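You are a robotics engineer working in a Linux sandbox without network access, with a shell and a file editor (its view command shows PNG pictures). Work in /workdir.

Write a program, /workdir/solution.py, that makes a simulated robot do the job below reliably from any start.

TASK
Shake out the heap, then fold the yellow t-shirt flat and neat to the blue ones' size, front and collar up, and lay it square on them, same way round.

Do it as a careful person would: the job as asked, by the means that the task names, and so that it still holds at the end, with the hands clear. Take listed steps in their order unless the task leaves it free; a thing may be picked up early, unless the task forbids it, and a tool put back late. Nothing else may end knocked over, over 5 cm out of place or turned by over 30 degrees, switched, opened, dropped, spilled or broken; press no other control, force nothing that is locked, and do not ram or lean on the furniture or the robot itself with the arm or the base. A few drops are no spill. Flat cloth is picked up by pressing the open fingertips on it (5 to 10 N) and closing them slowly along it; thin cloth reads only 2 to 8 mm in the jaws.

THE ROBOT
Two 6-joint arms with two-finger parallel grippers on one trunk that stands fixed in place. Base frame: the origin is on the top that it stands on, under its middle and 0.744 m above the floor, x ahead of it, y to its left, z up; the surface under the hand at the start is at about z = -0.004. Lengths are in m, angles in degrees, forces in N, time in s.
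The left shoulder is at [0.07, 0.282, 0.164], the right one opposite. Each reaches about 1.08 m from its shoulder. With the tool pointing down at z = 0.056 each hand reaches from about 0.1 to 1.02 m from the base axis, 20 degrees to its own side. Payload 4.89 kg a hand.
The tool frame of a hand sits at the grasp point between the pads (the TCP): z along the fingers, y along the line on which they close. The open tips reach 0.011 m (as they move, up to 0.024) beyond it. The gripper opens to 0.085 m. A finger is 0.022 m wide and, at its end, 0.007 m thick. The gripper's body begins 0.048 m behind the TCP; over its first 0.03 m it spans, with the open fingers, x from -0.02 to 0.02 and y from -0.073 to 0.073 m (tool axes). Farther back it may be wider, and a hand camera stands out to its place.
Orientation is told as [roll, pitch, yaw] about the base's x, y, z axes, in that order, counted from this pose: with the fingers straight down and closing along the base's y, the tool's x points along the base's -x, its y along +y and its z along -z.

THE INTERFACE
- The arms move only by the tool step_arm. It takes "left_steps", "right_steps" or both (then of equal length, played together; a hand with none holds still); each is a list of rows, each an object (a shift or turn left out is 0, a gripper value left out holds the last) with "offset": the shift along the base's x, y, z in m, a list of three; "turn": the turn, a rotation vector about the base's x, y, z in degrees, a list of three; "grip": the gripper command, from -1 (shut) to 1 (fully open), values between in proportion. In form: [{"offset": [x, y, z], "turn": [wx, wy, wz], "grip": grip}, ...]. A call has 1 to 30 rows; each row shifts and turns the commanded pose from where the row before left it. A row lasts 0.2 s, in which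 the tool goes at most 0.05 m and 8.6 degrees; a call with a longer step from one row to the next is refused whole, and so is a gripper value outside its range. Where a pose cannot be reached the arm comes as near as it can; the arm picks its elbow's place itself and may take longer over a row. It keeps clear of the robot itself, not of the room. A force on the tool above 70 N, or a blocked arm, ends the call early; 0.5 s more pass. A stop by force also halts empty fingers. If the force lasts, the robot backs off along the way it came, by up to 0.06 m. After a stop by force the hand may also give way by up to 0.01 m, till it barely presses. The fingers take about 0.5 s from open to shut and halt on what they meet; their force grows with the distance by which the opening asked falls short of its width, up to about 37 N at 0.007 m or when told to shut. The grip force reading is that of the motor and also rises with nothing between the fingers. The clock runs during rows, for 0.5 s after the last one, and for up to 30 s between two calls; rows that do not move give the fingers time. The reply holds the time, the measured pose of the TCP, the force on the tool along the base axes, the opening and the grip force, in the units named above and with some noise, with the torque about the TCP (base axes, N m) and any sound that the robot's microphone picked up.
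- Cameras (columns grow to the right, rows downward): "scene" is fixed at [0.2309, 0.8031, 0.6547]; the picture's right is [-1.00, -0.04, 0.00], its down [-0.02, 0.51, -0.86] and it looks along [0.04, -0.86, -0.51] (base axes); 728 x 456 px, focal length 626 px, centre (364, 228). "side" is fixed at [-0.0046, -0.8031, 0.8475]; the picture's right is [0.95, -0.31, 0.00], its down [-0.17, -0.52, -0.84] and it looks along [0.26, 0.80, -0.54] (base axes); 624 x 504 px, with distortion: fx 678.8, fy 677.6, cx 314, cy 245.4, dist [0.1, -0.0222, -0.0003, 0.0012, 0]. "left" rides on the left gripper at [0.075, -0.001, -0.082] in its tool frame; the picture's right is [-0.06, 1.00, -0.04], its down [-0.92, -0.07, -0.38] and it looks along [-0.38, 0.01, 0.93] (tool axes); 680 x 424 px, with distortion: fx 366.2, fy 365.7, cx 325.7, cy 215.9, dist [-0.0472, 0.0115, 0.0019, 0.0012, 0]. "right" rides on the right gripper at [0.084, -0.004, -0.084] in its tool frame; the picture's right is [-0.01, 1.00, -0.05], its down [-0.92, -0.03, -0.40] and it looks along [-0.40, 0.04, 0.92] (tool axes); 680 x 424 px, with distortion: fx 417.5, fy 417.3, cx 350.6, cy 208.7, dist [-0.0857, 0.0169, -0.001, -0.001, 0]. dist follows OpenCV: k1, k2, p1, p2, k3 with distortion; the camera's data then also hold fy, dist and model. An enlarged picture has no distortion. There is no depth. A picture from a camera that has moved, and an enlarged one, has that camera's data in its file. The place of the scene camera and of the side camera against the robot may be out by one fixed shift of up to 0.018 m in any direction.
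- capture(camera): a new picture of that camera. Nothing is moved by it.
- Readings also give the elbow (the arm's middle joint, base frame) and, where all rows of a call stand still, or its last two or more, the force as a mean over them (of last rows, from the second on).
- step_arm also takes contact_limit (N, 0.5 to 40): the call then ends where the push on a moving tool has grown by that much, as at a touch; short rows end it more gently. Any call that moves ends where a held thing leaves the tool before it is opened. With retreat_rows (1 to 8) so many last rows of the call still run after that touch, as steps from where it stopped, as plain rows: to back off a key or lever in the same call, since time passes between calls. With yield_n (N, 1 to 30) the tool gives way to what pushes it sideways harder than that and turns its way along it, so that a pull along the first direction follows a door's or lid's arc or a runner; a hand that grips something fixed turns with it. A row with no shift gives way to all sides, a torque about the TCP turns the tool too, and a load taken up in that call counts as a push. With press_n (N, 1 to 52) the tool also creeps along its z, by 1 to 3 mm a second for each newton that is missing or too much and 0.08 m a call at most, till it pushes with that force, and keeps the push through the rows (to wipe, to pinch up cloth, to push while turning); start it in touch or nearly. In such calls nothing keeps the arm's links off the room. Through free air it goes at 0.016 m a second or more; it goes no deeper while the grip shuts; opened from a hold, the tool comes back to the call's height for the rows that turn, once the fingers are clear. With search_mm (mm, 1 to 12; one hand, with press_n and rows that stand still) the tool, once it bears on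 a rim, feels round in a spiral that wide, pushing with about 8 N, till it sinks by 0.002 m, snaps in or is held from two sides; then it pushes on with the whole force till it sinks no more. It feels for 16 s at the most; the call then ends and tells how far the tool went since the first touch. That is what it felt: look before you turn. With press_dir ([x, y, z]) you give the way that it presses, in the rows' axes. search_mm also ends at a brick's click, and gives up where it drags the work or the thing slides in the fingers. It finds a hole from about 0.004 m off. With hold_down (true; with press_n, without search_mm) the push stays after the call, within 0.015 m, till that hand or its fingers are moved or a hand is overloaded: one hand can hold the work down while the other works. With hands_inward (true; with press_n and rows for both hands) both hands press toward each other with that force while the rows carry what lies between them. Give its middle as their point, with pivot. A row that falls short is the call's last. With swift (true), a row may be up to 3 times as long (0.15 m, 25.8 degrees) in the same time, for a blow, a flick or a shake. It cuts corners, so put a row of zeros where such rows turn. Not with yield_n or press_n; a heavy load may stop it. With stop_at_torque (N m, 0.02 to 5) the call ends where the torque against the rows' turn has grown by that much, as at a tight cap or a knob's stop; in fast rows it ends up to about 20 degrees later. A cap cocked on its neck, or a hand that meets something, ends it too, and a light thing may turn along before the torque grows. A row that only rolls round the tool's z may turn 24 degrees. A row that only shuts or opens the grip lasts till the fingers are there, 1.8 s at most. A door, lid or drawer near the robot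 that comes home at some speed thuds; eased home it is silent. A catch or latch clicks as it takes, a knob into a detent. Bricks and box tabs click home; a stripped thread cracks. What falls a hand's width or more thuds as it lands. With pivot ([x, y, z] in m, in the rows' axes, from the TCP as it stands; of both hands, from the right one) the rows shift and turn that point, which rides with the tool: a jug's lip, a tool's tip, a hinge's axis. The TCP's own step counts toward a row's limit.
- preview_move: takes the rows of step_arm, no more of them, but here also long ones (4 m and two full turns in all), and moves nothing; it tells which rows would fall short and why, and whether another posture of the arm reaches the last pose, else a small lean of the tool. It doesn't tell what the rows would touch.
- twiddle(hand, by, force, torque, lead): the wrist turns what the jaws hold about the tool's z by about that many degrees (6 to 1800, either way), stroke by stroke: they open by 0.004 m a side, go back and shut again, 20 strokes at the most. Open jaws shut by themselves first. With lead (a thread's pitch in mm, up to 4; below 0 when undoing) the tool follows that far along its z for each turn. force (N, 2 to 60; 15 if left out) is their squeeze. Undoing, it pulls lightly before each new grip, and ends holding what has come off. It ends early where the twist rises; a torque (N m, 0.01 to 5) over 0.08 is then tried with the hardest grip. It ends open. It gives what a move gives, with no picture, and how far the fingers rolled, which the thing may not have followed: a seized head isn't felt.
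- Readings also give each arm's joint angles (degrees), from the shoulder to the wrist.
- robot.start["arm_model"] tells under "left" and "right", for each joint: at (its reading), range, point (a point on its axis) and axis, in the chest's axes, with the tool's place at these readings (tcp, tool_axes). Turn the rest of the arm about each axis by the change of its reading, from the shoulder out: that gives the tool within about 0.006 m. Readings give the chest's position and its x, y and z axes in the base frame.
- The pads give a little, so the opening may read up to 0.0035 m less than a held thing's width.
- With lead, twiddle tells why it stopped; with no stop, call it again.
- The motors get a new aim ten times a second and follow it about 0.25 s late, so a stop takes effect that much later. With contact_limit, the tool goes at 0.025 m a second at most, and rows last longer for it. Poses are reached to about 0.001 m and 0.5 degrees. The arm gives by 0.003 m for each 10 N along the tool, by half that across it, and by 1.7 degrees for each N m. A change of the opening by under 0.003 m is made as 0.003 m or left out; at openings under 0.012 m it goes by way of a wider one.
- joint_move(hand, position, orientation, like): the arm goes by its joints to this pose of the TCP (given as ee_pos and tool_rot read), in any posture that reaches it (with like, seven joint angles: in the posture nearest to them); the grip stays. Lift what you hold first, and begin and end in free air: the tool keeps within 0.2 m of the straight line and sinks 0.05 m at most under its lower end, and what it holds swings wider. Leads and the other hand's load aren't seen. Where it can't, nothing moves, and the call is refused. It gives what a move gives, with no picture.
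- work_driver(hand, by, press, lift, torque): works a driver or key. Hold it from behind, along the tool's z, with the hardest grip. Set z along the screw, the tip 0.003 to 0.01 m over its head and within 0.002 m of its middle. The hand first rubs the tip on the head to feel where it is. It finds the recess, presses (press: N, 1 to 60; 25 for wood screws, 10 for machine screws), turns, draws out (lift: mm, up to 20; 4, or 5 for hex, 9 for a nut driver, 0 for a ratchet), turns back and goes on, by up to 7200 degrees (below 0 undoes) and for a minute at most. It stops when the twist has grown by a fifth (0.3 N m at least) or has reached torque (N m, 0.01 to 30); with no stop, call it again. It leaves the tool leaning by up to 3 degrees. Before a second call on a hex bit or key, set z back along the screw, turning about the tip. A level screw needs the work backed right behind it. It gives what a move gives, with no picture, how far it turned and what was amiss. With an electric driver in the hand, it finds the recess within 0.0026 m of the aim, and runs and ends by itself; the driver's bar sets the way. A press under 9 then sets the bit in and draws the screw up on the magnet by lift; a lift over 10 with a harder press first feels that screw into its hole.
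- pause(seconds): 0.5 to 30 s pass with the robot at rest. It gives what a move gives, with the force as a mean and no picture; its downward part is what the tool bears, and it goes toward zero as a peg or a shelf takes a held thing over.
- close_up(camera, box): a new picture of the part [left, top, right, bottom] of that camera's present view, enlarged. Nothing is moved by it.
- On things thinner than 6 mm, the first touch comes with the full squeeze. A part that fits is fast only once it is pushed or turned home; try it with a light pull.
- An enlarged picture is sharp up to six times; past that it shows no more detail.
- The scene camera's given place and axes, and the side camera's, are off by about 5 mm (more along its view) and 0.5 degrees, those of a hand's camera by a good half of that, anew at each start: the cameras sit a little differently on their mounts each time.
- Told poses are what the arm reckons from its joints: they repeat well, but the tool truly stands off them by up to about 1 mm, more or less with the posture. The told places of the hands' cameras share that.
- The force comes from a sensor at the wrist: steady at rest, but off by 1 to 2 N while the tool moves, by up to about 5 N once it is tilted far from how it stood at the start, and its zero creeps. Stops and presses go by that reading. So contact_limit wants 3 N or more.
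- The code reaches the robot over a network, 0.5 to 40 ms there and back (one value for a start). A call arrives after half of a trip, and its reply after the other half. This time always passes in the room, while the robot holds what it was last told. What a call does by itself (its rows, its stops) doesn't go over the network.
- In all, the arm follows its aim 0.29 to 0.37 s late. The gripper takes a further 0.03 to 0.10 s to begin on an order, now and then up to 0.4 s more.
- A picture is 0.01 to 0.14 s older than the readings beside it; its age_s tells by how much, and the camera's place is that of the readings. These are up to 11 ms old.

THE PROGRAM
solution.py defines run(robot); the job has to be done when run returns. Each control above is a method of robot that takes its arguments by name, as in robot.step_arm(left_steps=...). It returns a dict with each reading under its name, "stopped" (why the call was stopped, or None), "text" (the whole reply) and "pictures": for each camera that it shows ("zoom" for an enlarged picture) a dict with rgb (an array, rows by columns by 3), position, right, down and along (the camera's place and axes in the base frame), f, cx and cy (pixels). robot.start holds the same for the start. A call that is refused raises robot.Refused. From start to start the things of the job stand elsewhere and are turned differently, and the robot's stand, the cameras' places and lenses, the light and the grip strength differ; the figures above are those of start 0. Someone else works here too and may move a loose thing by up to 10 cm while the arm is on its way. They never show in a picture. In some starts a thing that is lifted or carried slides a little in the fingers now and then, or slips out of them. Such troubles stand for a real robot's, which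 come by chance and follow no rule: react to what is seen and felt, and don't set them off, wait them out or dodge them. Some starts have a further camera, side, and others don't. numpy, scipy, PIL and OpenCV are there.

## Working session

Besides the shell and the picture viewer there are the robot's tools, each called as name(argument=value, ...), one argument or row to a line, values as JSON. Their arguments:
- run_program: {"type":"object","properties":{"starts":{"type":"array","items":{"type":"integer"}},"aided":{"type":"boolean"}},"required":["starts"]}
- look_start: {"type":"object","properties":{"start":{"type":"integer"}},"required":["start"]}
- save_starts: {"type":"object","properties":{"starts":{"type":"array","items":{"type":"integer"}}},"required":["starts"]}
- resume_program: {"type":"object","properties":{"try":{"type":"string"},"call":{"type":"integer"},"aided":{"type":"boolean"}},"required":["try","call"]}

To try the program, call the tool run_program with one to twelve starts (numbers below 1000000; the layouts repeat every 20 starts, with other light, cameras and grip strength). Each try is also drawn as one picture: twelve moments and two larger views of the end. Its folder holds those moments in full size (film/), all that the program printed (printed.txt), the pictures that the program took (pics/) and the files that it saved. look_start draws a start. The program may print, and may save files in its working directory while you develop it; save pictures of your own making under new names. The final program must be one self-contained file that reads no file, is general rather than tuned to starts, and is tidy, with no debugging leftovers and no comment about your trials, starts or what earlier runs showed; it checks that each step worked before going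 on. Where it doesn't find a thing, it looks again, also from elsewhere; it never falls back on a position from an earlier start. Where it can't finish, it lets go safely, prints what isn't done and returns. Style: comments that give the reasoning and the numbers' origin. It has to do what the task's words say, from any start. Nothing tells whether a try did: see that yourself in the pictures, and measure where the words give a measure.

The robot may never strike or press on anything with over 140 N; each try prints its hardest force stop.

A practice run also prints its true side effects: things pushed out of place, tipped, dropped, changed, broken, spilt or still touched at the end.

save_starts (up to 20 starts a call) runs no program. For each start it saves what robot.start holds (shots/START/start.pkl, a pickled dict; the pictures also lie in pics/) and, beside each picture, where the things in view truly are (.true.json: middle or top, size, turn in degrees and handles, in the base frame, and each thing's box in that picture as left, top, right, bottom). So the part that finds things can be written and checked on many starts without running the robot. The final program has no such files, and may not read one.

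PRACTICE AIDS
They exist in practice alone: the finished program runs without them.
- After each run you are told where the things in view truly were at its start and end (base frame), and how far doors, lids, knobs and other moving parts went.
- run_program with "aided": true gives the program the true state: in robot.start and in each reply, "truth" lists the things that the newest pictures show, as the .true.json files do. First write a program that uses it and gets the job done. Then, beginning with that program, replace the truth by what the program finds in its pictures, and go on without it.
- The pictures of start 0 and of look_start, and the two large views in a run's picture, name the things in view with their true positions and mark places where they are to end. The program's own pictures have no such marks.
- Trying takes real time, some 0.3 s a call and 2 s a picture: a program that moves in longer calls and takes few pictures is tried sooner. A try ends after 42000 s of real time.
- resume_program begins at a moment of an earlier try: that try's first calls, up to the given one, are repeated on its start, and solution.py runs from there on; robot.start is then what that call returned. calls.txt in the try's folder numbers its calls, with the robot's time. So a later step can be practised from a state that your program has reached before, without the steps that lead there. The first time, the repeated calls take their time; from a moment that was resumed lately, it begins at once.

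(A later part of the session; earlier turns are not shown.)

```bash
cd /workdir && cat dev/lib.py | head -40; python3 -c "
import pickle
s=pickle.load(open('runs/030_start101/start.pkl','rb'))
for h in ('left','right'):
    print(h, s['arm_model'][h])
"; sed -n 1,60p runs/030_start101/log.txt | grep -v ' cap ' | cut -c1-220
```

```text
import glob, pickle, json, sys, time, os
for _f in sorted(glob.glob('/workdir/src/*.py')):
    exec(compile(open(_f).read(), _f, 'exec'))
sys.path.insert(0,'/workdir/dev')
from caps import grid
np.set_printoptions(precision=3, suppress=True, linewidth=200)
def pose_from(p, rpy):
    R = Rotation.from_euler('xyz', rpy, degrees=True); z = R.apply(UP)
    lean = unit(z[:2]) * math.degrees(math.acos(min(1, z[2])))
    rest = Rotation.from_rotvec([-lean[1], lean[0], 0], degrees=True).inv() * R
    return pose(p, p[2], rest.as_rotvec(degrees=True)[2], lean)
def poses_of(r): return {h: pose_from(r[h+'_ee_pos'], r[h+'_tool_rot']) for h in HANDS}
WALLS=[(-10,.709),(14,.621),(7.5,.741),(14.5,.669),(11,.629),(-2.5,.739),(-5.5,.703),(4,.729),(32,.563),(4.5,.703),(-2,.725),(9,.737),(8,.707),(-4.5,.739),(0,.663),(-8,.715),(-12.5,.663),(-10,.721),(3,.711),(-5,.651)]
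import re
def start_of(f): return int(re.search(r'start(\d+)',f)[1])
def load_view(f, z=0.0):
    d=pickle.load(open(f,'rb')); hand='left' if '_left_' in f else 'right'
    return View(d['pic'],hand,poses_of(d['last']),z), d
def crop(im, box=(0.05,0.75,-0.2,0.6)):
    (c0,r0),(c1,r1)=np.round(to_cells([[box[0],box[2]],[box[1],box[3]]])).astype(int); return im[r0:r1,c0:c1]
def gray(a,lo,hi): return np.repeat((np.clip((a-lo)/(hi-lo),0,1)*255).astype(np.uint8)[...,None],3,-1)
def table_of(f,v):
    a,dist=WALLS[start_of(f)%20]; n=direction(a)
    t=(MAP_XY@n<dist-0.012)&(MAP_XY[...,0]>-0.06)&(MAP_XY[...,1]>-0.55)&(np.linalg.norm(MAP_XY,axis=-1)>0.07)
    for h in HANDS: t&=np.abs(MAP_XY-BASE[h][:2]).max(-1)>0.108
    e=find_table_edge([v],[a+90])
    if e[2]>0.05: t&=MAP_XY@e[0]<e[1]-0.012
    return t&v.seen,perp(n)
def shirt_of(f,z=0.0):
    v,d=load_view(f,z); t,g=table_of(f,v); p=find_blue(v,t); p=grow(largest_part(p),0) if grow(p,-12).any() else p&False
    return v,d,find_shirt(v,t&~grow(p,3),g),p
def sub(path, old, new, count=1):
    s=open(path).read(); assert old in s, (path, old); open(path,'w').write(s.replace(old,new,count))
left {'at': [-39.66, -31.89, 0.0, 120.85, 88.94, 90.0, -39.68], 'range': [[-170.0, 170.0], [-95.0, 112.0], [0.0, 0.0], [2.0, 164.0], [-66.0, 273.0], [-170.0, 170.0], [-175.0, 175.0]], 'point': [[0.06, 0.42, 0.0], [0.1481, 0.3138, 0.0], [0.1481, 0.3138, 0.0], [-0.1084, 0.2713, 0.3609], [0.1934, 0.5215, 0.368], [0.2744, 0.4237, 0.368], [0.3514, 0.4875, 0.268]], 'axis': [[0.0, 0.0, -1.0], [-0.6382, 0.7699, 0.0], [0.0, 0.0, 0.0], [-0.6382, 0.7699, 0.0], [0.6382, -0.7699, 0.0], [0.7699, 0.6382, -0.0003], [0.0002, 0.0002, 1.0]], 'slides': [False, False, False, False, False, False, False], 'tcp': [0.3513, 0.4874, 0.1259], 'tool_axes': [[-1.0, 0.0004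, 0.0002], [0.0004, 1.0, -0.0002], [-0.0002, -0.0002, -1.0]]}
right {'at': [37.63, 3.49, 0.0, 86.02, 89.48, 90.0, 37.69], 'range': [[-170.0, 170.0], [-95.0, 112.0], [0.0, 0.0], [2.0, 164.0], [-66.0, 273.0], [-170.0, 170.0], [-175.0, 175.0]], 'point': [[0.06, -0.42, 0.0], [-0.0243, -0.3107, 0.0], [-0.0243, -0.3107, 0.0], [0.0762, -0.3987, 0.4242], [0.3866, -0.1594, 0.4276], [0.3091, -0.0588, 0.4276], [0.3882, 0.0022, 0.3276]], 'axis': [[0.0, 0.0, 1.0], [-0.6106, 0.792, 0.0], [0.0, 0.0, 0.0], [-0.6106, 0.792, 0.0], [0.6106, -0.792, 0.0], [-0.792, -0.6106, 0.0006], [-0.0004, -0.0004, -1.0]], 'slides': [False, False, False, False, False, False, False], 'tcp': [0.3882, 0.0022, 0.1855], 'tool_axes': [[-1.0, 0.001, 0.0004], [0.001, 1.0, -0.0004], [-0.0004, -0.0004, -1.0]]}
[    1    1.7 #1]   4r swift=True l:[0.374,0.4812,0.4539] F[0.0,0.8,-0.2] o85.3 r:[0.3883,0.0022,0.3495] F[0.1,0.1,0.1] o85.3
[    8    5.0 #3]   2r swift=True l:[0.3739,0.4812,0.4529] F[-0.3,0.7,-0.4] o85.3 r:[0.2384,-0.0123,0.3765] F[-0.7,0.2,-0.6] o85.3
[    9    6.2 #5]   2r swift=True l:[0.3743,0.4814,0.4529] F[-0.7,0.6,0.1] o85.3 r:[0.4134,-0.083,0.3758] F[-0.7,0.1,-0.5] o85.3
[   10    6.2 #6] == fit_pile [[0.365, -0.075], [0.824, -0.566], 0.207, 0.172] cpu 0.0
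[   15    9.9 #7]   2r swift=True l:[0.3739,0.4812,0.4529] F[-0.7,0.7,0.1] o85.3 r:[0.2381,-0.0121,0.3758] F[-0.2,0.1,-1.0] o85.3
[   20   13.7 #9]   5r swift=True l:[0.1493,0.1103,0.3713] F[-0.5,2.1,0.3] o85.3 r:[0.2528,-0.1904,0.399] F[-0.6,0.4,0.1] o85.3
[   23   16.0 #11]   6r swift=True l:[0.4201,0.1102,0.0624] F[-0.7,0.5,0.0] o40.0 r:[0.2531,-0.1902,0.399] F[-0.1,-0.1,0.1] o85.3
[   24   16.8 #12]   1r l:[0.4196,0.11,0.0386] F[-0.7,0.4,0.6] o40.0 r:[0.253,-0.19,0.3991] F[-0.2,0.1,0.0] o85.3
[   25   18.8 #13]   8r contact_limit=4.0 l:[0.4208,0.1098,0.0169] F[-0.9,0.6,1.4] o40.0 r:[0.253,-0.1901,0.399] F[-0.3,0.1,0.4] o85.3 stopped in row 8 (left hand): the force on the tool changed by as much as was asked; 
[   28   20.5 #14]   1r l:[0.4193,0.11,0.0627] F[-0.7,0.2,-0.1] o40.0 r:[0.2521,-0.1901,0.4002] F[-0.1,-0.1,-0.3] o85.3
[   28   20.5 #14] >> calibrate left [0.03, 0.152]
[   30   23.1 #15]   9r swift=True l:[-0.0219,0.1307,0.433] F[0.5,-0.4,0.9] o84.8 r:[0.2523,-0.1903,0.4001] F[-0.3,-0.1,-0.1] o85.3
[   33   25.9 #17]   11r swift=True l:[0.0816,0.174,0.4334] F[-1.6,1.6,-1.0] o84.8 r:[0.2524,-0.1903,0.4001] F[-0.2,-0.2,-0.1] o85.3
[   34   25.9 #18] == shift_between [0.01, -0.006] cpu 0.0
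[   34   25.9 #18] == calibrate None cpu 0.2
[   34   25.9 #18] >> calibrate right [0.03, 0.152]
[   36   28.9 #19]   11r swift=True l:[0.3172,0.7265,0.5493] F[-0.7,0.4,0.2] o84.8 r:[0.0742,0.1137,0.4368] F[-0.3,-0.2,-0.5] o85.3
[   39   31.8 #21]   11r swift=True l:[0.3173,0.7263,0.5494] F[-0.9,0.3,0.4] o84.8 r:[-0.0153,0.1914,0.4366] F[0.0,-0.3,0.0] o85.3
[   40   31.8 #22] == shift_between [0.002, 0.002] cpu 0.0
[   40   31.8 #22] == calibrate None cpu 0.3
[   40   31.8 #22] >> free_the_hands
[   40   31.8 #22] == free_the_hands [0.0, 0.0] cpu 0.0
[   52   38.0 #23]   16r swift=True l:[0.1966,0.796,0.5497] F[-0.3,0.5,0.2] o84.8 r:[0.1247,0.1782,0.3884] F[-0.9,0.5,-1.0] o85.3
[   54   38.0 #24] >> draw_out [0.0, 0.0] 0.04
[   55   38.0 #24] == best_laying [[1.17, ['left'], '<(11, 2, 6)>'], [[[[-0.087, 0.183], [-1.0, 0.027], 0.04, 0.0]], [0.364, 0.567], [0.259, 0.966]]] cpu 0.1
[   59   38.0 #24] !! pinch Failed('the arms have no free way to their next place')
[   59   38.0 #24] !! draw_out Failed('the arms have no free way to their next place')
[   59   38.0 #24] >> free_the_hands
[   59   38.0 #24] == free_the_hands [0.0, 0.0] cpu 0.0
[   68   48.9 #25]   16r swift=True l:[0.0035,0.4477,0.3985] F[-1.1,0.7,0.3] o84.8 r:[0.0578,0.0771,0.4003] F[-0.7,-0.4,0.5] o85.3 left hand out of reach, approached as far as the arm can: row 15 (row 15: joint 1 at its 
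[   69   49.7 #26]   6r swift=True l:[0.0018,0.4466,0.3978] F[-0.9,0.9,0.3] o84.8 r:[0.0579,0.077,0.4003] F[-0.6,-0.7,0.2] o85.3 left hand out of reach, approached as far as the arm can: row 1 (row 1: joint 1 at its end 
[   70   50.5 #27]   6r swift=True l:[0.001,0.4457,0.3966] F[-1.1,0.7,0.7] o84.8 r:[0.0578,0.0782,0.4003] F[-0.3,-0.6,-0.1] o85.3 left hand out of reach, approached as far as the arm can: row 1 (row 1: joint 1 at its end
[   70   50.5 #27] >> free_the_hands
[   70   50.5 #27] == free_the_hands [0.0, 0.0] cpu 0.0
[   76   55.9 #28]   14r swift=True l:[0.1967,0.7962,0.5503] F[-1.3,0.4,-0.1] o84.8 r:[0.0482,0.1782,0.3902] F[-0.4,-0.3,-0.4] o85.3
[   77   55.9 #29] >> draw_out [0.0, 0.0] 0.04
[   77   55.9 #29] == best_laying [[0.774, ['left'], '<(11, 2, 6)>'], [[[[0.133, 0.181], [0.721, 0.693], 0.04, 0.0]], [0.236, 0.053], [-0.259, -0.966]]] cpu 0.5
[   92   61.3 #30]   14r swift=True l:[0.1333,0.1667,0.0685] F[-0.6,1.0,0.4] o59.9 r:[0.3208,-0.2703,0.4003] F[-0.7,-0.3,-0.1] o85.3
[  111   62.5 #31]   3r l:[0.1292,0.1698,0.0207] F[-1.6,0.9,8.4] o60.8 r:[0.3207,-0.2704,0.4003] F[-0.7,-0.3,-0.3] o85.3
[  153   64.1 #32]   5r l:[0.1107,0.1507,0.0263] F[1.5,1.6,7.6] o7.3 r:[0.3207,-0.2703,0.4003] F[-0.3,-0.3,0.3] o85.3
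[  153   64.1 #32] == pinch True cpu 0.2
[  228   68.0 #33]   12r swift=True l:[0.3702,0.5503,0.5598] F[-0.3,0.4,0.2] o6.7 r:[0.3207,-0.2703,0.4003] F[-0.4,-0.6,-0.2] o85.3
[  260   69.8 #34]   6r swift=True l:[0.3699,0.5503,0.5602] F[-0.1,0.2,-0.1] o6.7 r:[0.3207,-0.2703,0.4003] F[-0.2,-0.9,-0.2] o85.3
[  330   73.2 #35]   14r swift=True l:[0.2315,0.0402,0.0307] F[1.5,0.8,2.1] o7.3 r:[0.3207,-0.2704,0.4003] F[-0.5,-0.6,-0.1] o85.3
[  362   74.8 #36]   4r l:[0.2234,0.0064,0.0803] F[1.0,0.1,1.4] o21.9 r:[0.3207,-0.2703,0.4003] F[-0.1,-0.4,-0.3] o85.3
[  362   74.8 #36] == draw_out [-0.259, -0.966] cpu 0.9
[  367   77.0 #37]   7r swift=True l:[0.3395,0.2456,0.4545] F[-0.9,1.0,-0.2] o85.3 r:[0.3209,-0.2703,0.4003] F[-0.5,-0.6,0.1] o85.3
[  368   77.0 #38] >> draw_out [-0.259, -0.966] 0.028
```

```bash
cd /workdir && grep -v ' cap \|r swift\|r l:' runs/030_start103/log.txt | cut -c1-200; ls runs/030_start103 | head -100
```

```text
[   15    8.5 #6] == fit_pile [[0.402, -0.343], [0.997, 0.078], 0.21, 0.175] cpu 0.0
[   29   18.3 #11]   8r contact_limit=4.0 l:[0.3801,0.0499,0.0166] F[-0.3,0.0,1.4] o40.4 r:[0.2532,-0.1903,0.3994] F[0.3,0.4,-0.2] o85.2 stopped in row 8 (left hand): the force on the tool changed by 
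[   30   19.2 #12] >> calibrate left [0.143, -0.034]
[   36   24.5 #16] == shift_between [0.008, -0.002] cpu 0.0
[   36   24.5 #16] == calibrate None cpu 0.2
[   36   24.5 #16] >> calibrate right [0.143, -0.034]
[   41   29.8 #20] == shift_between [-0.006, -0.006] cpu 0.1
[   41   29.8 #20] == calibrate None cpu 0.2
[   41   29.8 #20] >> free_the_hands
[   41   29.8 #20] == free_the_hands [0.0, 0.0] cpu 0.0
[   47   33.4 #22] >> draw_out [0.0, 0.0] 0.04
[   48   33.4 #22] == best_laying [[0.335, ['left'], '<(11, 2, 6)>'], [[[[0.253, -0.01], [0.97, -0.244], 0.04, 0.0]], [0.257, -0.162], [-0.5, -0.866]]] cpu 0.2
[  116   41.7 #25] == pinch True cpu 0.0
[  269   51.9 #29] == draw_out [-0.5, -0.866] cpu 1.0
[  271   53.9 #31] >> draw_out [-0.5, -0.866] 0.028
[  271   53.9 #31] == best_laying [[0.335, ['left'], '<(11, 2, 6)>'], [[[[0.515, 0.159], [0.931, 0.364], 0.028, 0.0]], [0.257, -0.162], [-0.5, -0.866]]] cpu 0.0
[  316   59.2 #34] == pinch True cpu 0.0
[  443   69.1 #38] == draw_out [-0.5, -0.866] cpu 0.2
[  446   71.2 #40] >> spread_by_ends [-0.5, -0.866]
[  448   71.2 #40] == best_laying [[2.054, ['left', 'right'], '<(11, 2, 6)>'], [[[[0.559, 0.179], [0.639, 0.769], 0.028, 0.0], [[0.248, -0.158], [-0.637, -0.771], 0.028, 0.0]], [0.411, -0.077], [0.5, 
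[  505   81.7 #43] == pinch True cpu 0.3
[  601   87.0 #45]   8r contact_limit=3.0 l:[0.4456,0.3478,0.3862] F[-2.7,-1.5,-0.1] o2.3 r:[0.0289,0.0999,0.3896] F[1.8,0.7,0.6] o2.3 stopped in row 8 (left hand): the force on the tool changed by as
[  601   87.0 #45] == pull_taut 0.47 cpu 0.0
[  722   94.6 #49] == spread_by_ends [0.5, -0.866] cpu 2.3
[  730   97.2 #51] == ready_to_fold False cpu 0.0
[  730   97.2 #51] >> lay_flat [[0.608, -0.036], [-0.997, -0.075], 0.934, '<(168,)>', '<(168,)>'] True
[  809   97.2 #51] == best_laying [[3.123, ['right', 'left'], '<(11, 2, 6)>'], [[[[0.223, -0.192], [-0.997, -0.075], 0.028, 0.0], [[0.219, 0.06], [-0.997, -0.075], 0.028, 0.0]], [0.29, 0.128], [-0.27,
[  901  129.3 #55] == pinch True cpu 0.0
[  988  133.7 #57]   8r contact_limit=3.0 l:[0.5347,-0.2168,0.4452] F[-2.2,-0.8,0.0] o3.2 r:[0.2597,-0.2987,0.4455] F[2.1,1.3,0.1] o3.2 stopped in row 6 (right hand): the force on the tool changed by 
[  988  133.7 #57] == pull_taut 0.272 cpu 0.0
[ 1124  141.0 #61] == lay_flat [-0.27, 0.963] cpu 24.4
[ 1127  143.2 #63] == ready_to_fold False cpu 0.0
[ 1127  143.2 #63] >> lay_flat [[0.397, -0.233], [-0.258, 0.966], 0.936, '<(168,)>', '<(168,)>'] True
[ 1127  143.2 #63] == best_laying [[3.492, ['right', 'left'], '<(11, 2, 6)>'], [[[[0.416, 0.183], [-0.258, 0.966], 0.028, 0.0], [[0.151, 0.11], [-0.258, 0.966], 0.028, 0.0]], [0.289, 0.129], [-0.27, 0
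[ 1188  152.0 #66] == pinch True cpu 0.1
[ 1312  157.7 #68]   8r contact_limit=3.0 l:[0.541,-0.2152,0.4463] F[-2.7,-0.6,-0.4] o3.6 r:[0.2535,-0.2991,0.4464] F[2.5,1.8,-0.4] o2.9 stopped in row 5 (right hand): the force on the tool changed by
[ 1312  157.7 #68] == pull_taut 0.284 cpu 0.0
[ 1479  165.0 #72] == lay_flat [-0.27, 0.963] cpu 0.8
[ 1482  167.4 #74] == ready_to_fold False cpu 0.0
[ 1482  167.4 #74] >> lay_flat [[0.381, -0.229], [-0.288, 0.958], 0.944, '<(168,)>', '<(168,)>'] True
[ 1483  167.4 #74] == best_laying [[2.526, ['left', 'right'], '<(11, 2, 6)>'], [[[[0.145, 0.116], [-0.288, 0.958], 0.028, 0.0], [[0.411, 0.193], [-0.288, 0.958], 0.028, 0.0]], [0.263, 0.128], [-0.349,
[ 1526  175.7 #77] == pinch True cpu 0.1
[ 1597  179.8 #79]   3r contact_limit=3.0 l:[0.2652,-0.3035,0.4505] F[2.2,1.4,0.7] o2.9 r:[0.5487,-0.2037,0.4487] F[-2.7,-0.8,0.1] o2.0
[ 1597  179.8 #79] == pull_taut 0.307 cpu 0.0
[ 1754  187.3 #83] == lay_flat [-0.349, 0.937] cpu 0.7
[ 1759  191.6 #85] == ready_to_fold False cpu 0.0
[ 1759  191.6 #85] >> lay_flat [[0.386, -0.226], [-0.393, 0.92], 0.943, '<(168,)>', '<(168,)>'] True
[ 1759  191.6 #85] == best_laying [[2.995, ['left', 'right'], '<(11, 2, 6)>'], [[[[0.112, 0.091], [-0.393, 0.92], 0.028, 0.0], [[0.369, 0.193], [-0.393, 0.92], 0.028, 0.0]], [0.263, 0.128], [-0.349, 0
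[ 1763  195.9 #88] !! pinch Failed('a pose was out of reach')
[ 1763  195.9 #88] !! lay_flat Failed('a pose was out of reach')
[ 1763  195.9 #88] >> free_the_hands
[ 1763  195.9 #88] == free_the_hands [0.0, 0.0] cpu 0.0
[ 1767  199.3 #91] >> free_the_hands
[ 1767  199.3 #91] == free_the_hands [0.0, 0.0] cpu 0.0
[ 1770  202.3 #94] >> free_the_hands
[ 1770  202.3 #94] == free_the_hands [0.0, 0.0] cpu 0.0
[ 1776  206.6 #97] == ready_to_fold False cpu 0.0
[ 1776  206.6 #97] >> lay_flat [[0.249, 0.153], [0.309, -0.951], 0.928, '<(168,)>', '<(168,)>'] False
[ 1777  206.6 #97] == best_laying [[4.426, ['left', 'right'], '<(11, 2, 6)>'], [[[[0.128, 0.097], [-0.64, 0.768], 0.04, 0.0], [[0.38, 0.195], [0.066, 0.998], 0.04, 0.0]], [0.377, -0.156], [0.413, -0.9
[ 1838  216.5 #102] == pinch True cpu 0.0
[ 1924  222.3 #104]   8r contact_limit=3.0 l:[0.3499,0.2283,0.4067] F[-1.9,-1.6,-1.7] o4.0 r:[0.1012,0.1206,0.4031] F[2.0,1.0,0.3] o4.4 stopped in row 6 (left hand): the force on the tool changed by a
[ 1924  222.3 #104] == pull_taut 0.259 cpu 0.0
[ 2010  230.1 #108] == lay_flat [0.413, -0.911] cpu 1.0
[ 2013  232.8 #110] == ready_to_fold False cpu 0.0
[ 2013  232.8 #110] >> lay_flat [[0.387, -0.193], [-0.357, 0.934], 0.921, '<(168,)>', '<(168,)>'] False
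[ 2013  232.8 #110] == best_laying [[1.463, ['left', 'right'], '<(11, 2, 6)>'], [[[[0.495, -0.122], [0.678, -0.735], 0.028, 0.0], [[0.259, -0.231], [-0.015, -1.0], 0.028, 0.0]], [0.373, -0.156], [0.31
[ 2050  238.8 #113] == pinch True cpu 0.0
[ 2092  243.0 #115]   8r contact_limit=3.0 l:[0.3874,0.2277,0.4017] F[-1.7,-0.6,-0.2] o4.8 r:[0.1299,0.1455,0.4019] F[2.4,0.8,-0.4] o4.8 stopped in row 5 (left hand): the force on the tool changed by 
[ 2092  243.0 #115] == pull_taut 0.254 cpu 0.0
[ 2144  250.5 #119] == lay_flat [0.319, -0.948] cpu 0.3
[ 2147  253.1 #121] == ready_to_fold False cpu 0.0
[ 2147  253.1 #121] >> lay_flat [[0.403, -0.199], [-0.303, 0.953], 0.938, '<(168,)>', '<(168,)>'] True
[ 2147  253.1 #121] == best_laying [[2.514, ['right', 'left'], '<(11, 2, 6)>'], [[[[0.179, 0.131], [-0.303, 0.953], 0.028, 0.0], [[0.39, 0.208], [-0.303, 0.953], 0.028, 0.0]], [0.289, 0.13], [-0.27, 0
[ 2173  259.6 #124] == pinch True cpu 0.0
[ 2207  264.6 #126]   7r contact_limit=3.0 l:[0.5358,-0.2192,0.4477] F[-1.1,-1.3,-1.0] o3.6 r:[0.2561,-0.2989,0.4465] F[1.3,1.4,-0.6] o3.2
[ 2207  264.6 #126] == pull_taut 0.295 cpu 0.0
[ 2263  272.4 #130] == lay_flat [-0.27, 0.963] cpu 0.6
[ 2266  275.0 #132] == ready_to_fold False cpu 0.0
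[ 2266  275.0 #132] >> lay_flat [[0.275, 0.171], [0.271, -0.963], 0.953, '<(168,)>', '<(168,)>'] False
[ 2267  275.0 #132] == best_laying [[2.729, ['left', 'right'], '<(11, 2, 6)>'], [[[[0.154, 0.113], [-0.609, 0.793], 0.028, 0.0], [[0.409, 0.182], [0.106, 0.994], 0.028, 0.0]], [0.373, -0.156], [0.319,
[ 2295  283.9 #135] == pinch True cpu 0.1
[ 2342  289.7 #137]   8r contact_limit=3.0 l:[0.3847,0.241,0.417] F[-1.2,-1.1,-1.0] o2.9 r:[0.1201,0.1557,0.414] F[1.5,0.1,-0.1] o4.8 stopped in row 6 (left hand): the force on the tool changed by as 
[ 2342  289.7 #137] == pull_taut 0.265 cpu 0.0
[ 2407  298.0 #141] == lay_flat [0.319, -0.948] cpu 0.7
[ 2410  300.7 #143] == crease_area 0.0 cpu 0.0
[ 2410  300.7 #143] == ready_to_fold True cpu 0.2
[ 2410  300.7 #143] >> fold [[0.394, -0.198], [-0.321, 0.947], 0.963, '<(168,)>', '<(168,)>']
[ 2442  308.6 #148] == pinch True cpu 0.0
[ 2512  327.0 #157] == pinch True cpu 0.0
[ 2551  339.1 #163] !! folded_square Failed('the folded shirt measures 0.395 by 0.239 m, not 0.406 by 0.175 m')
[ 2553  340.7 #165] !! folded_square Failed('the folded shirt measures 0.396 by 0.239 m, not 0.406 by 0.175 m')
[ 2553  340.7 #165] !! fold Failed('the folded shirt measures 0.396 by 0.239 m, not 0.406 by 0.175 m')
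[ 2553  340.7 #165] >> free_the_hands
[ 2553  340.7 #165] == free_the_hands [0.0, 0.0] cpu 0.0
[ 2555  342.4 #167] == ready_to_fold False cpu 0.0
[ 2555  342.4 #167] >> draw_out [0.0, 0.0] 0.04
[ 2555  342.4 #167] == best_laying [[0.335, ['left'], '<(11, 2, 6)>'], [[[[0.186, 0.162], [-0.856, 0.516], 0.04, 0.0]], [0.257, -0.162], [-0.5, -0.866]]] cpu 0.1
[ 2578  349.7 #170] == pinch True cpu 0.0
[ 2641  360.5 #174] == draw_out [-0.5, -0.866] cpu 0.2
[ 2643  362.4 #176] >> draw_out [-0.5, -0.866] 0.028
[ 2643  362.4 #176] == best_laying [[0.335, ['left'], '<(11, 2, 6)>'], [[[[0.419, 0.231], [0.058, 0.998], 0.028, 0.0]], [0.257, -0.162], [-0.5, -0.866]]] cpu 0.0
[ 2663  367.9 #179] == pinch True cpu 0.0
[ 2715  377.6 #183] == draw_out [-0.5, -0.866] cpu 0.2
[ 2717  379.6 #185] >> spread_by_ends [-0.5, -0.866]
[ 2718  379.6 #185] == best_laying [[2.689, ['left', 'right'], '<(11, 2, 6)>'], [[[[0.459, 0.273], [0.542, 0.841], 0.028, 0.0], [[0.263, -0.169], [-0.539, -0.842], 0.028, 0.0]], [0.411, -0.077], [0.5,
[ 2751  389.4 #188] == pinch True cpu 0.3
[ 2782  394.3 #190]   8r contact_limit=3.0 l:[0.4525,0.3525,0.3863] F[-1.3,-0.9,-0.8] o2.3 r:[0.0223,0.0955,0.3904] F[1.5,0.3,0.3] o2.0 stopped in row 8 (right hand): the force on the tool changed by 
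[ 2782  394.3 #190] == pull_taut 0.485 cpu 0.0
[ 2826  402.0 #194] == spread_by_ends [0.5, -0.866] cpu 0.9
[ 2829  405.4 #196] TIME LIMIT
[ 2829  405.4 #196] END
calls.txt
cap_002_left_.pkl
cap_004_right_.pkl
cap_006_right_.pkl
cap_008_right_.pkl
cap_014_left_calibrate.pkl
cap_016_left_calibrate.pkl
cap_018_right_calibrate.pkl
cap_020_right_calibrate.pkl
cap_022_right_free_the_hands.pkl
cap_031_left_draw_out.pkl
cap_040_left_draw_out.pkl
cap_051_left_spread_by_ends.pkl
cap_063_left_lay_flat.pkl
cap_074_left_lay_flat.pkl
cap_085_left_lay_flat.pkl
cap_097_left_free_the_hands.pkl
cap_110_left_lay_flat.pkl
cap_121_left_lay_flat.pkl
cap_132_left_lay_flat.pkl
cap_143_left_lay_flat.pkl
cap_154_left_fold.pkl
cap_163_left_fold.pkl
cap_165_left_fold.pkl
cap_167_left_free_the_hands.pkl
cap_176_left_draw_out.pkl
cap_185_left_draw_out.pkl
cap_196_right_spread_by_ends.pkl
film
film.png
log.txt
pics
printed.txt
seen_006_blue_.pkl
seen_008_yellow_.pkl
seen_022_yellow_free_the_hands.pkl
seen_031_yellow_draw_out.pkl
seen_040_yellow_draw_out.pkl
seen_051_yellow_spread_by_ends.pkl
seen_063_yellow_lay_flat.pkl
seen_074_yellow_lay_flat.pkl
seen_085_yellow_lay_flat.pkl
seen_097_yellow_free_the_hands.pkl
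seen_110_yellow_lay_flat.pkl
seen_121_yellow_lay_flat.pkl
seen_132_yellow_lay_flat.pkl
seen_143_yellow_lay_flat.pkl
seen_154_yellow_fold.pkl
seen_163_yellow_fold.pkl
seen_165_yellow_fold.pkl
seen_167_yellow_free_the_hands.pkl
seen_176_yellow_draw_out.pkl
seen_185_yellow_draw_out.pkl
seen_196_yellow_spread_by_ends.pkl
solution.py
start.pkl
```

```bash
cd /workdir && python3 dev/seen.py 4 0.3 1.6 $(ls runs/030_start103/seen_*yellow* | sed -n 5,16p)
```

```text
(no output)
```

View /workdir/my/m.png

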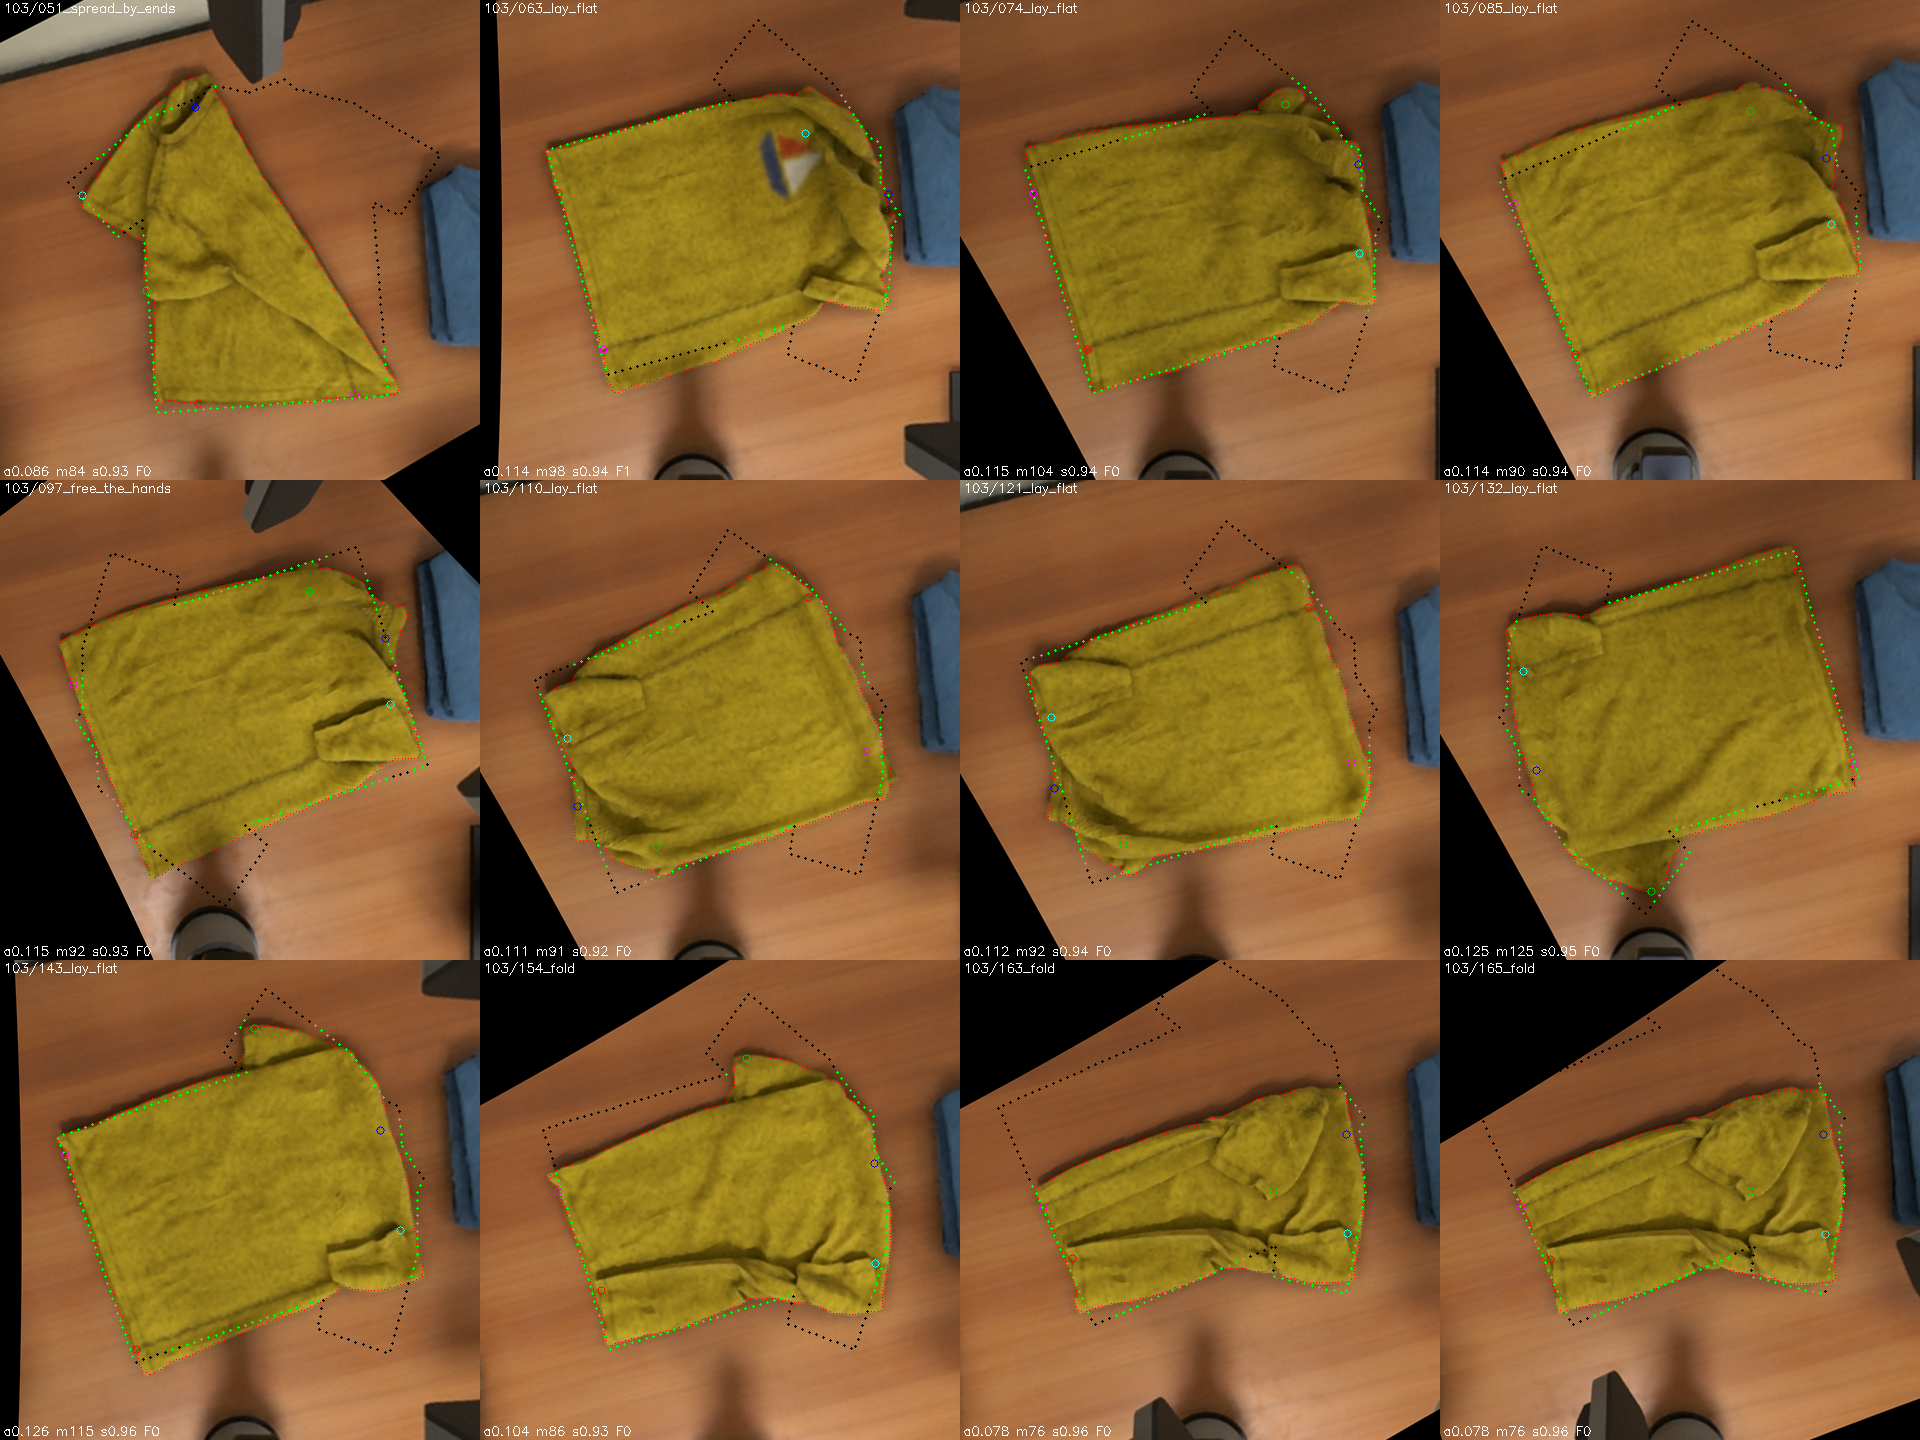

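```bash
cd /workdir && sed -n 84,90p runs/030_start103/calls.txt | cut -c1-600; grep -v ' cap \|r swift\|r l:' runs/030_start113/log.txt | grep '>>\|!!' | cut -c1-150;  python3 dev/seen.py 4 0.3 1.6 $(ls runs/030_start113/seen_*yellow* | sed -n 5,20p)
```

```text
84 191.6 s step_arm
85 191.6 s capture
86 194.0 s step_arm
87 194.9 s step_arm
88 195.9 s step_arm
89 197.3 s step_arm
90 198.4 s step_arm
[   31   19.3 #14] >> calibrate left [0.271, 0.157]
[   36   24.1 #18] >> calibrate right [0.271, 0.157]
[   42   29.1 #22] >> free_the_hands
[   44   30.3 #24] >> draw_out [0.0, 0.0] 0.04
[  285   49.1 #33] >> draw_out [0.866, 0.5] 0.028
[  466   68.2 #44] >> spread_by_ends [0.866, 0.5]
[  724   91.9 #55] >> draw_out [1.0, 0.0] 0.028
[  926  111.5 #66] >> draw_out [0.866, 0.5] 0.028
[ 1122  131.3 #75] >> spread_by_ends [0.866, 0.5]
[ 1372  154.5 #86] >> draw_out [1.0, 0.0] 0.028
[ 1557  172.9 #95] >> draw_out [0.866, 0.5] 0.028
[ 1717  191.7 #104] >> spread_by_ends [0.866, 0.5]
[ 1940  215.6 #115] >> draw_out [0.707, -0.707] 0.028
[ 2088  236.9 #126] >> lay_flat [[0.59, -0.076], [-0.908, 0.419], 0.983, '<(168,)>', '<(168,)>'] True
[ 2212  282.9 #137] >> lay_flat [[0.359, -0.125], [0.469, 0.883], 0.968, '<(168,)>', '<(168,)>'] False
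[ 2295  306.9 #148] >> fold [[0.347, -0.095], [0.453, 0.892], 0.987, '<(168,)>', '<(168,)>']
[ 2434  341.2 #166] !! folded_square Failed('the folded shirt measures 0.435 by 0.192 m, not 0.416 by 0.175 m')
[ 2436  343.6 #168] !! folded_square Failed('the folded shirt measures 0.436 by 0.192 m, not 0.416 by 0.175 m')
[ 2436  343.6 #168] !! fold Failed('the folded shirt measures 0.436 by 0.192 m, not 0.416 by 0.175 m')
[ 2436  343.6 #168] >> free_the_hands
[ 2439  346.2 #170] >> draw_out [0.0, 0.0] 0.04
[ 2549  368.8 #181] >> draw_out [0.866, 0.5] 0.028
```

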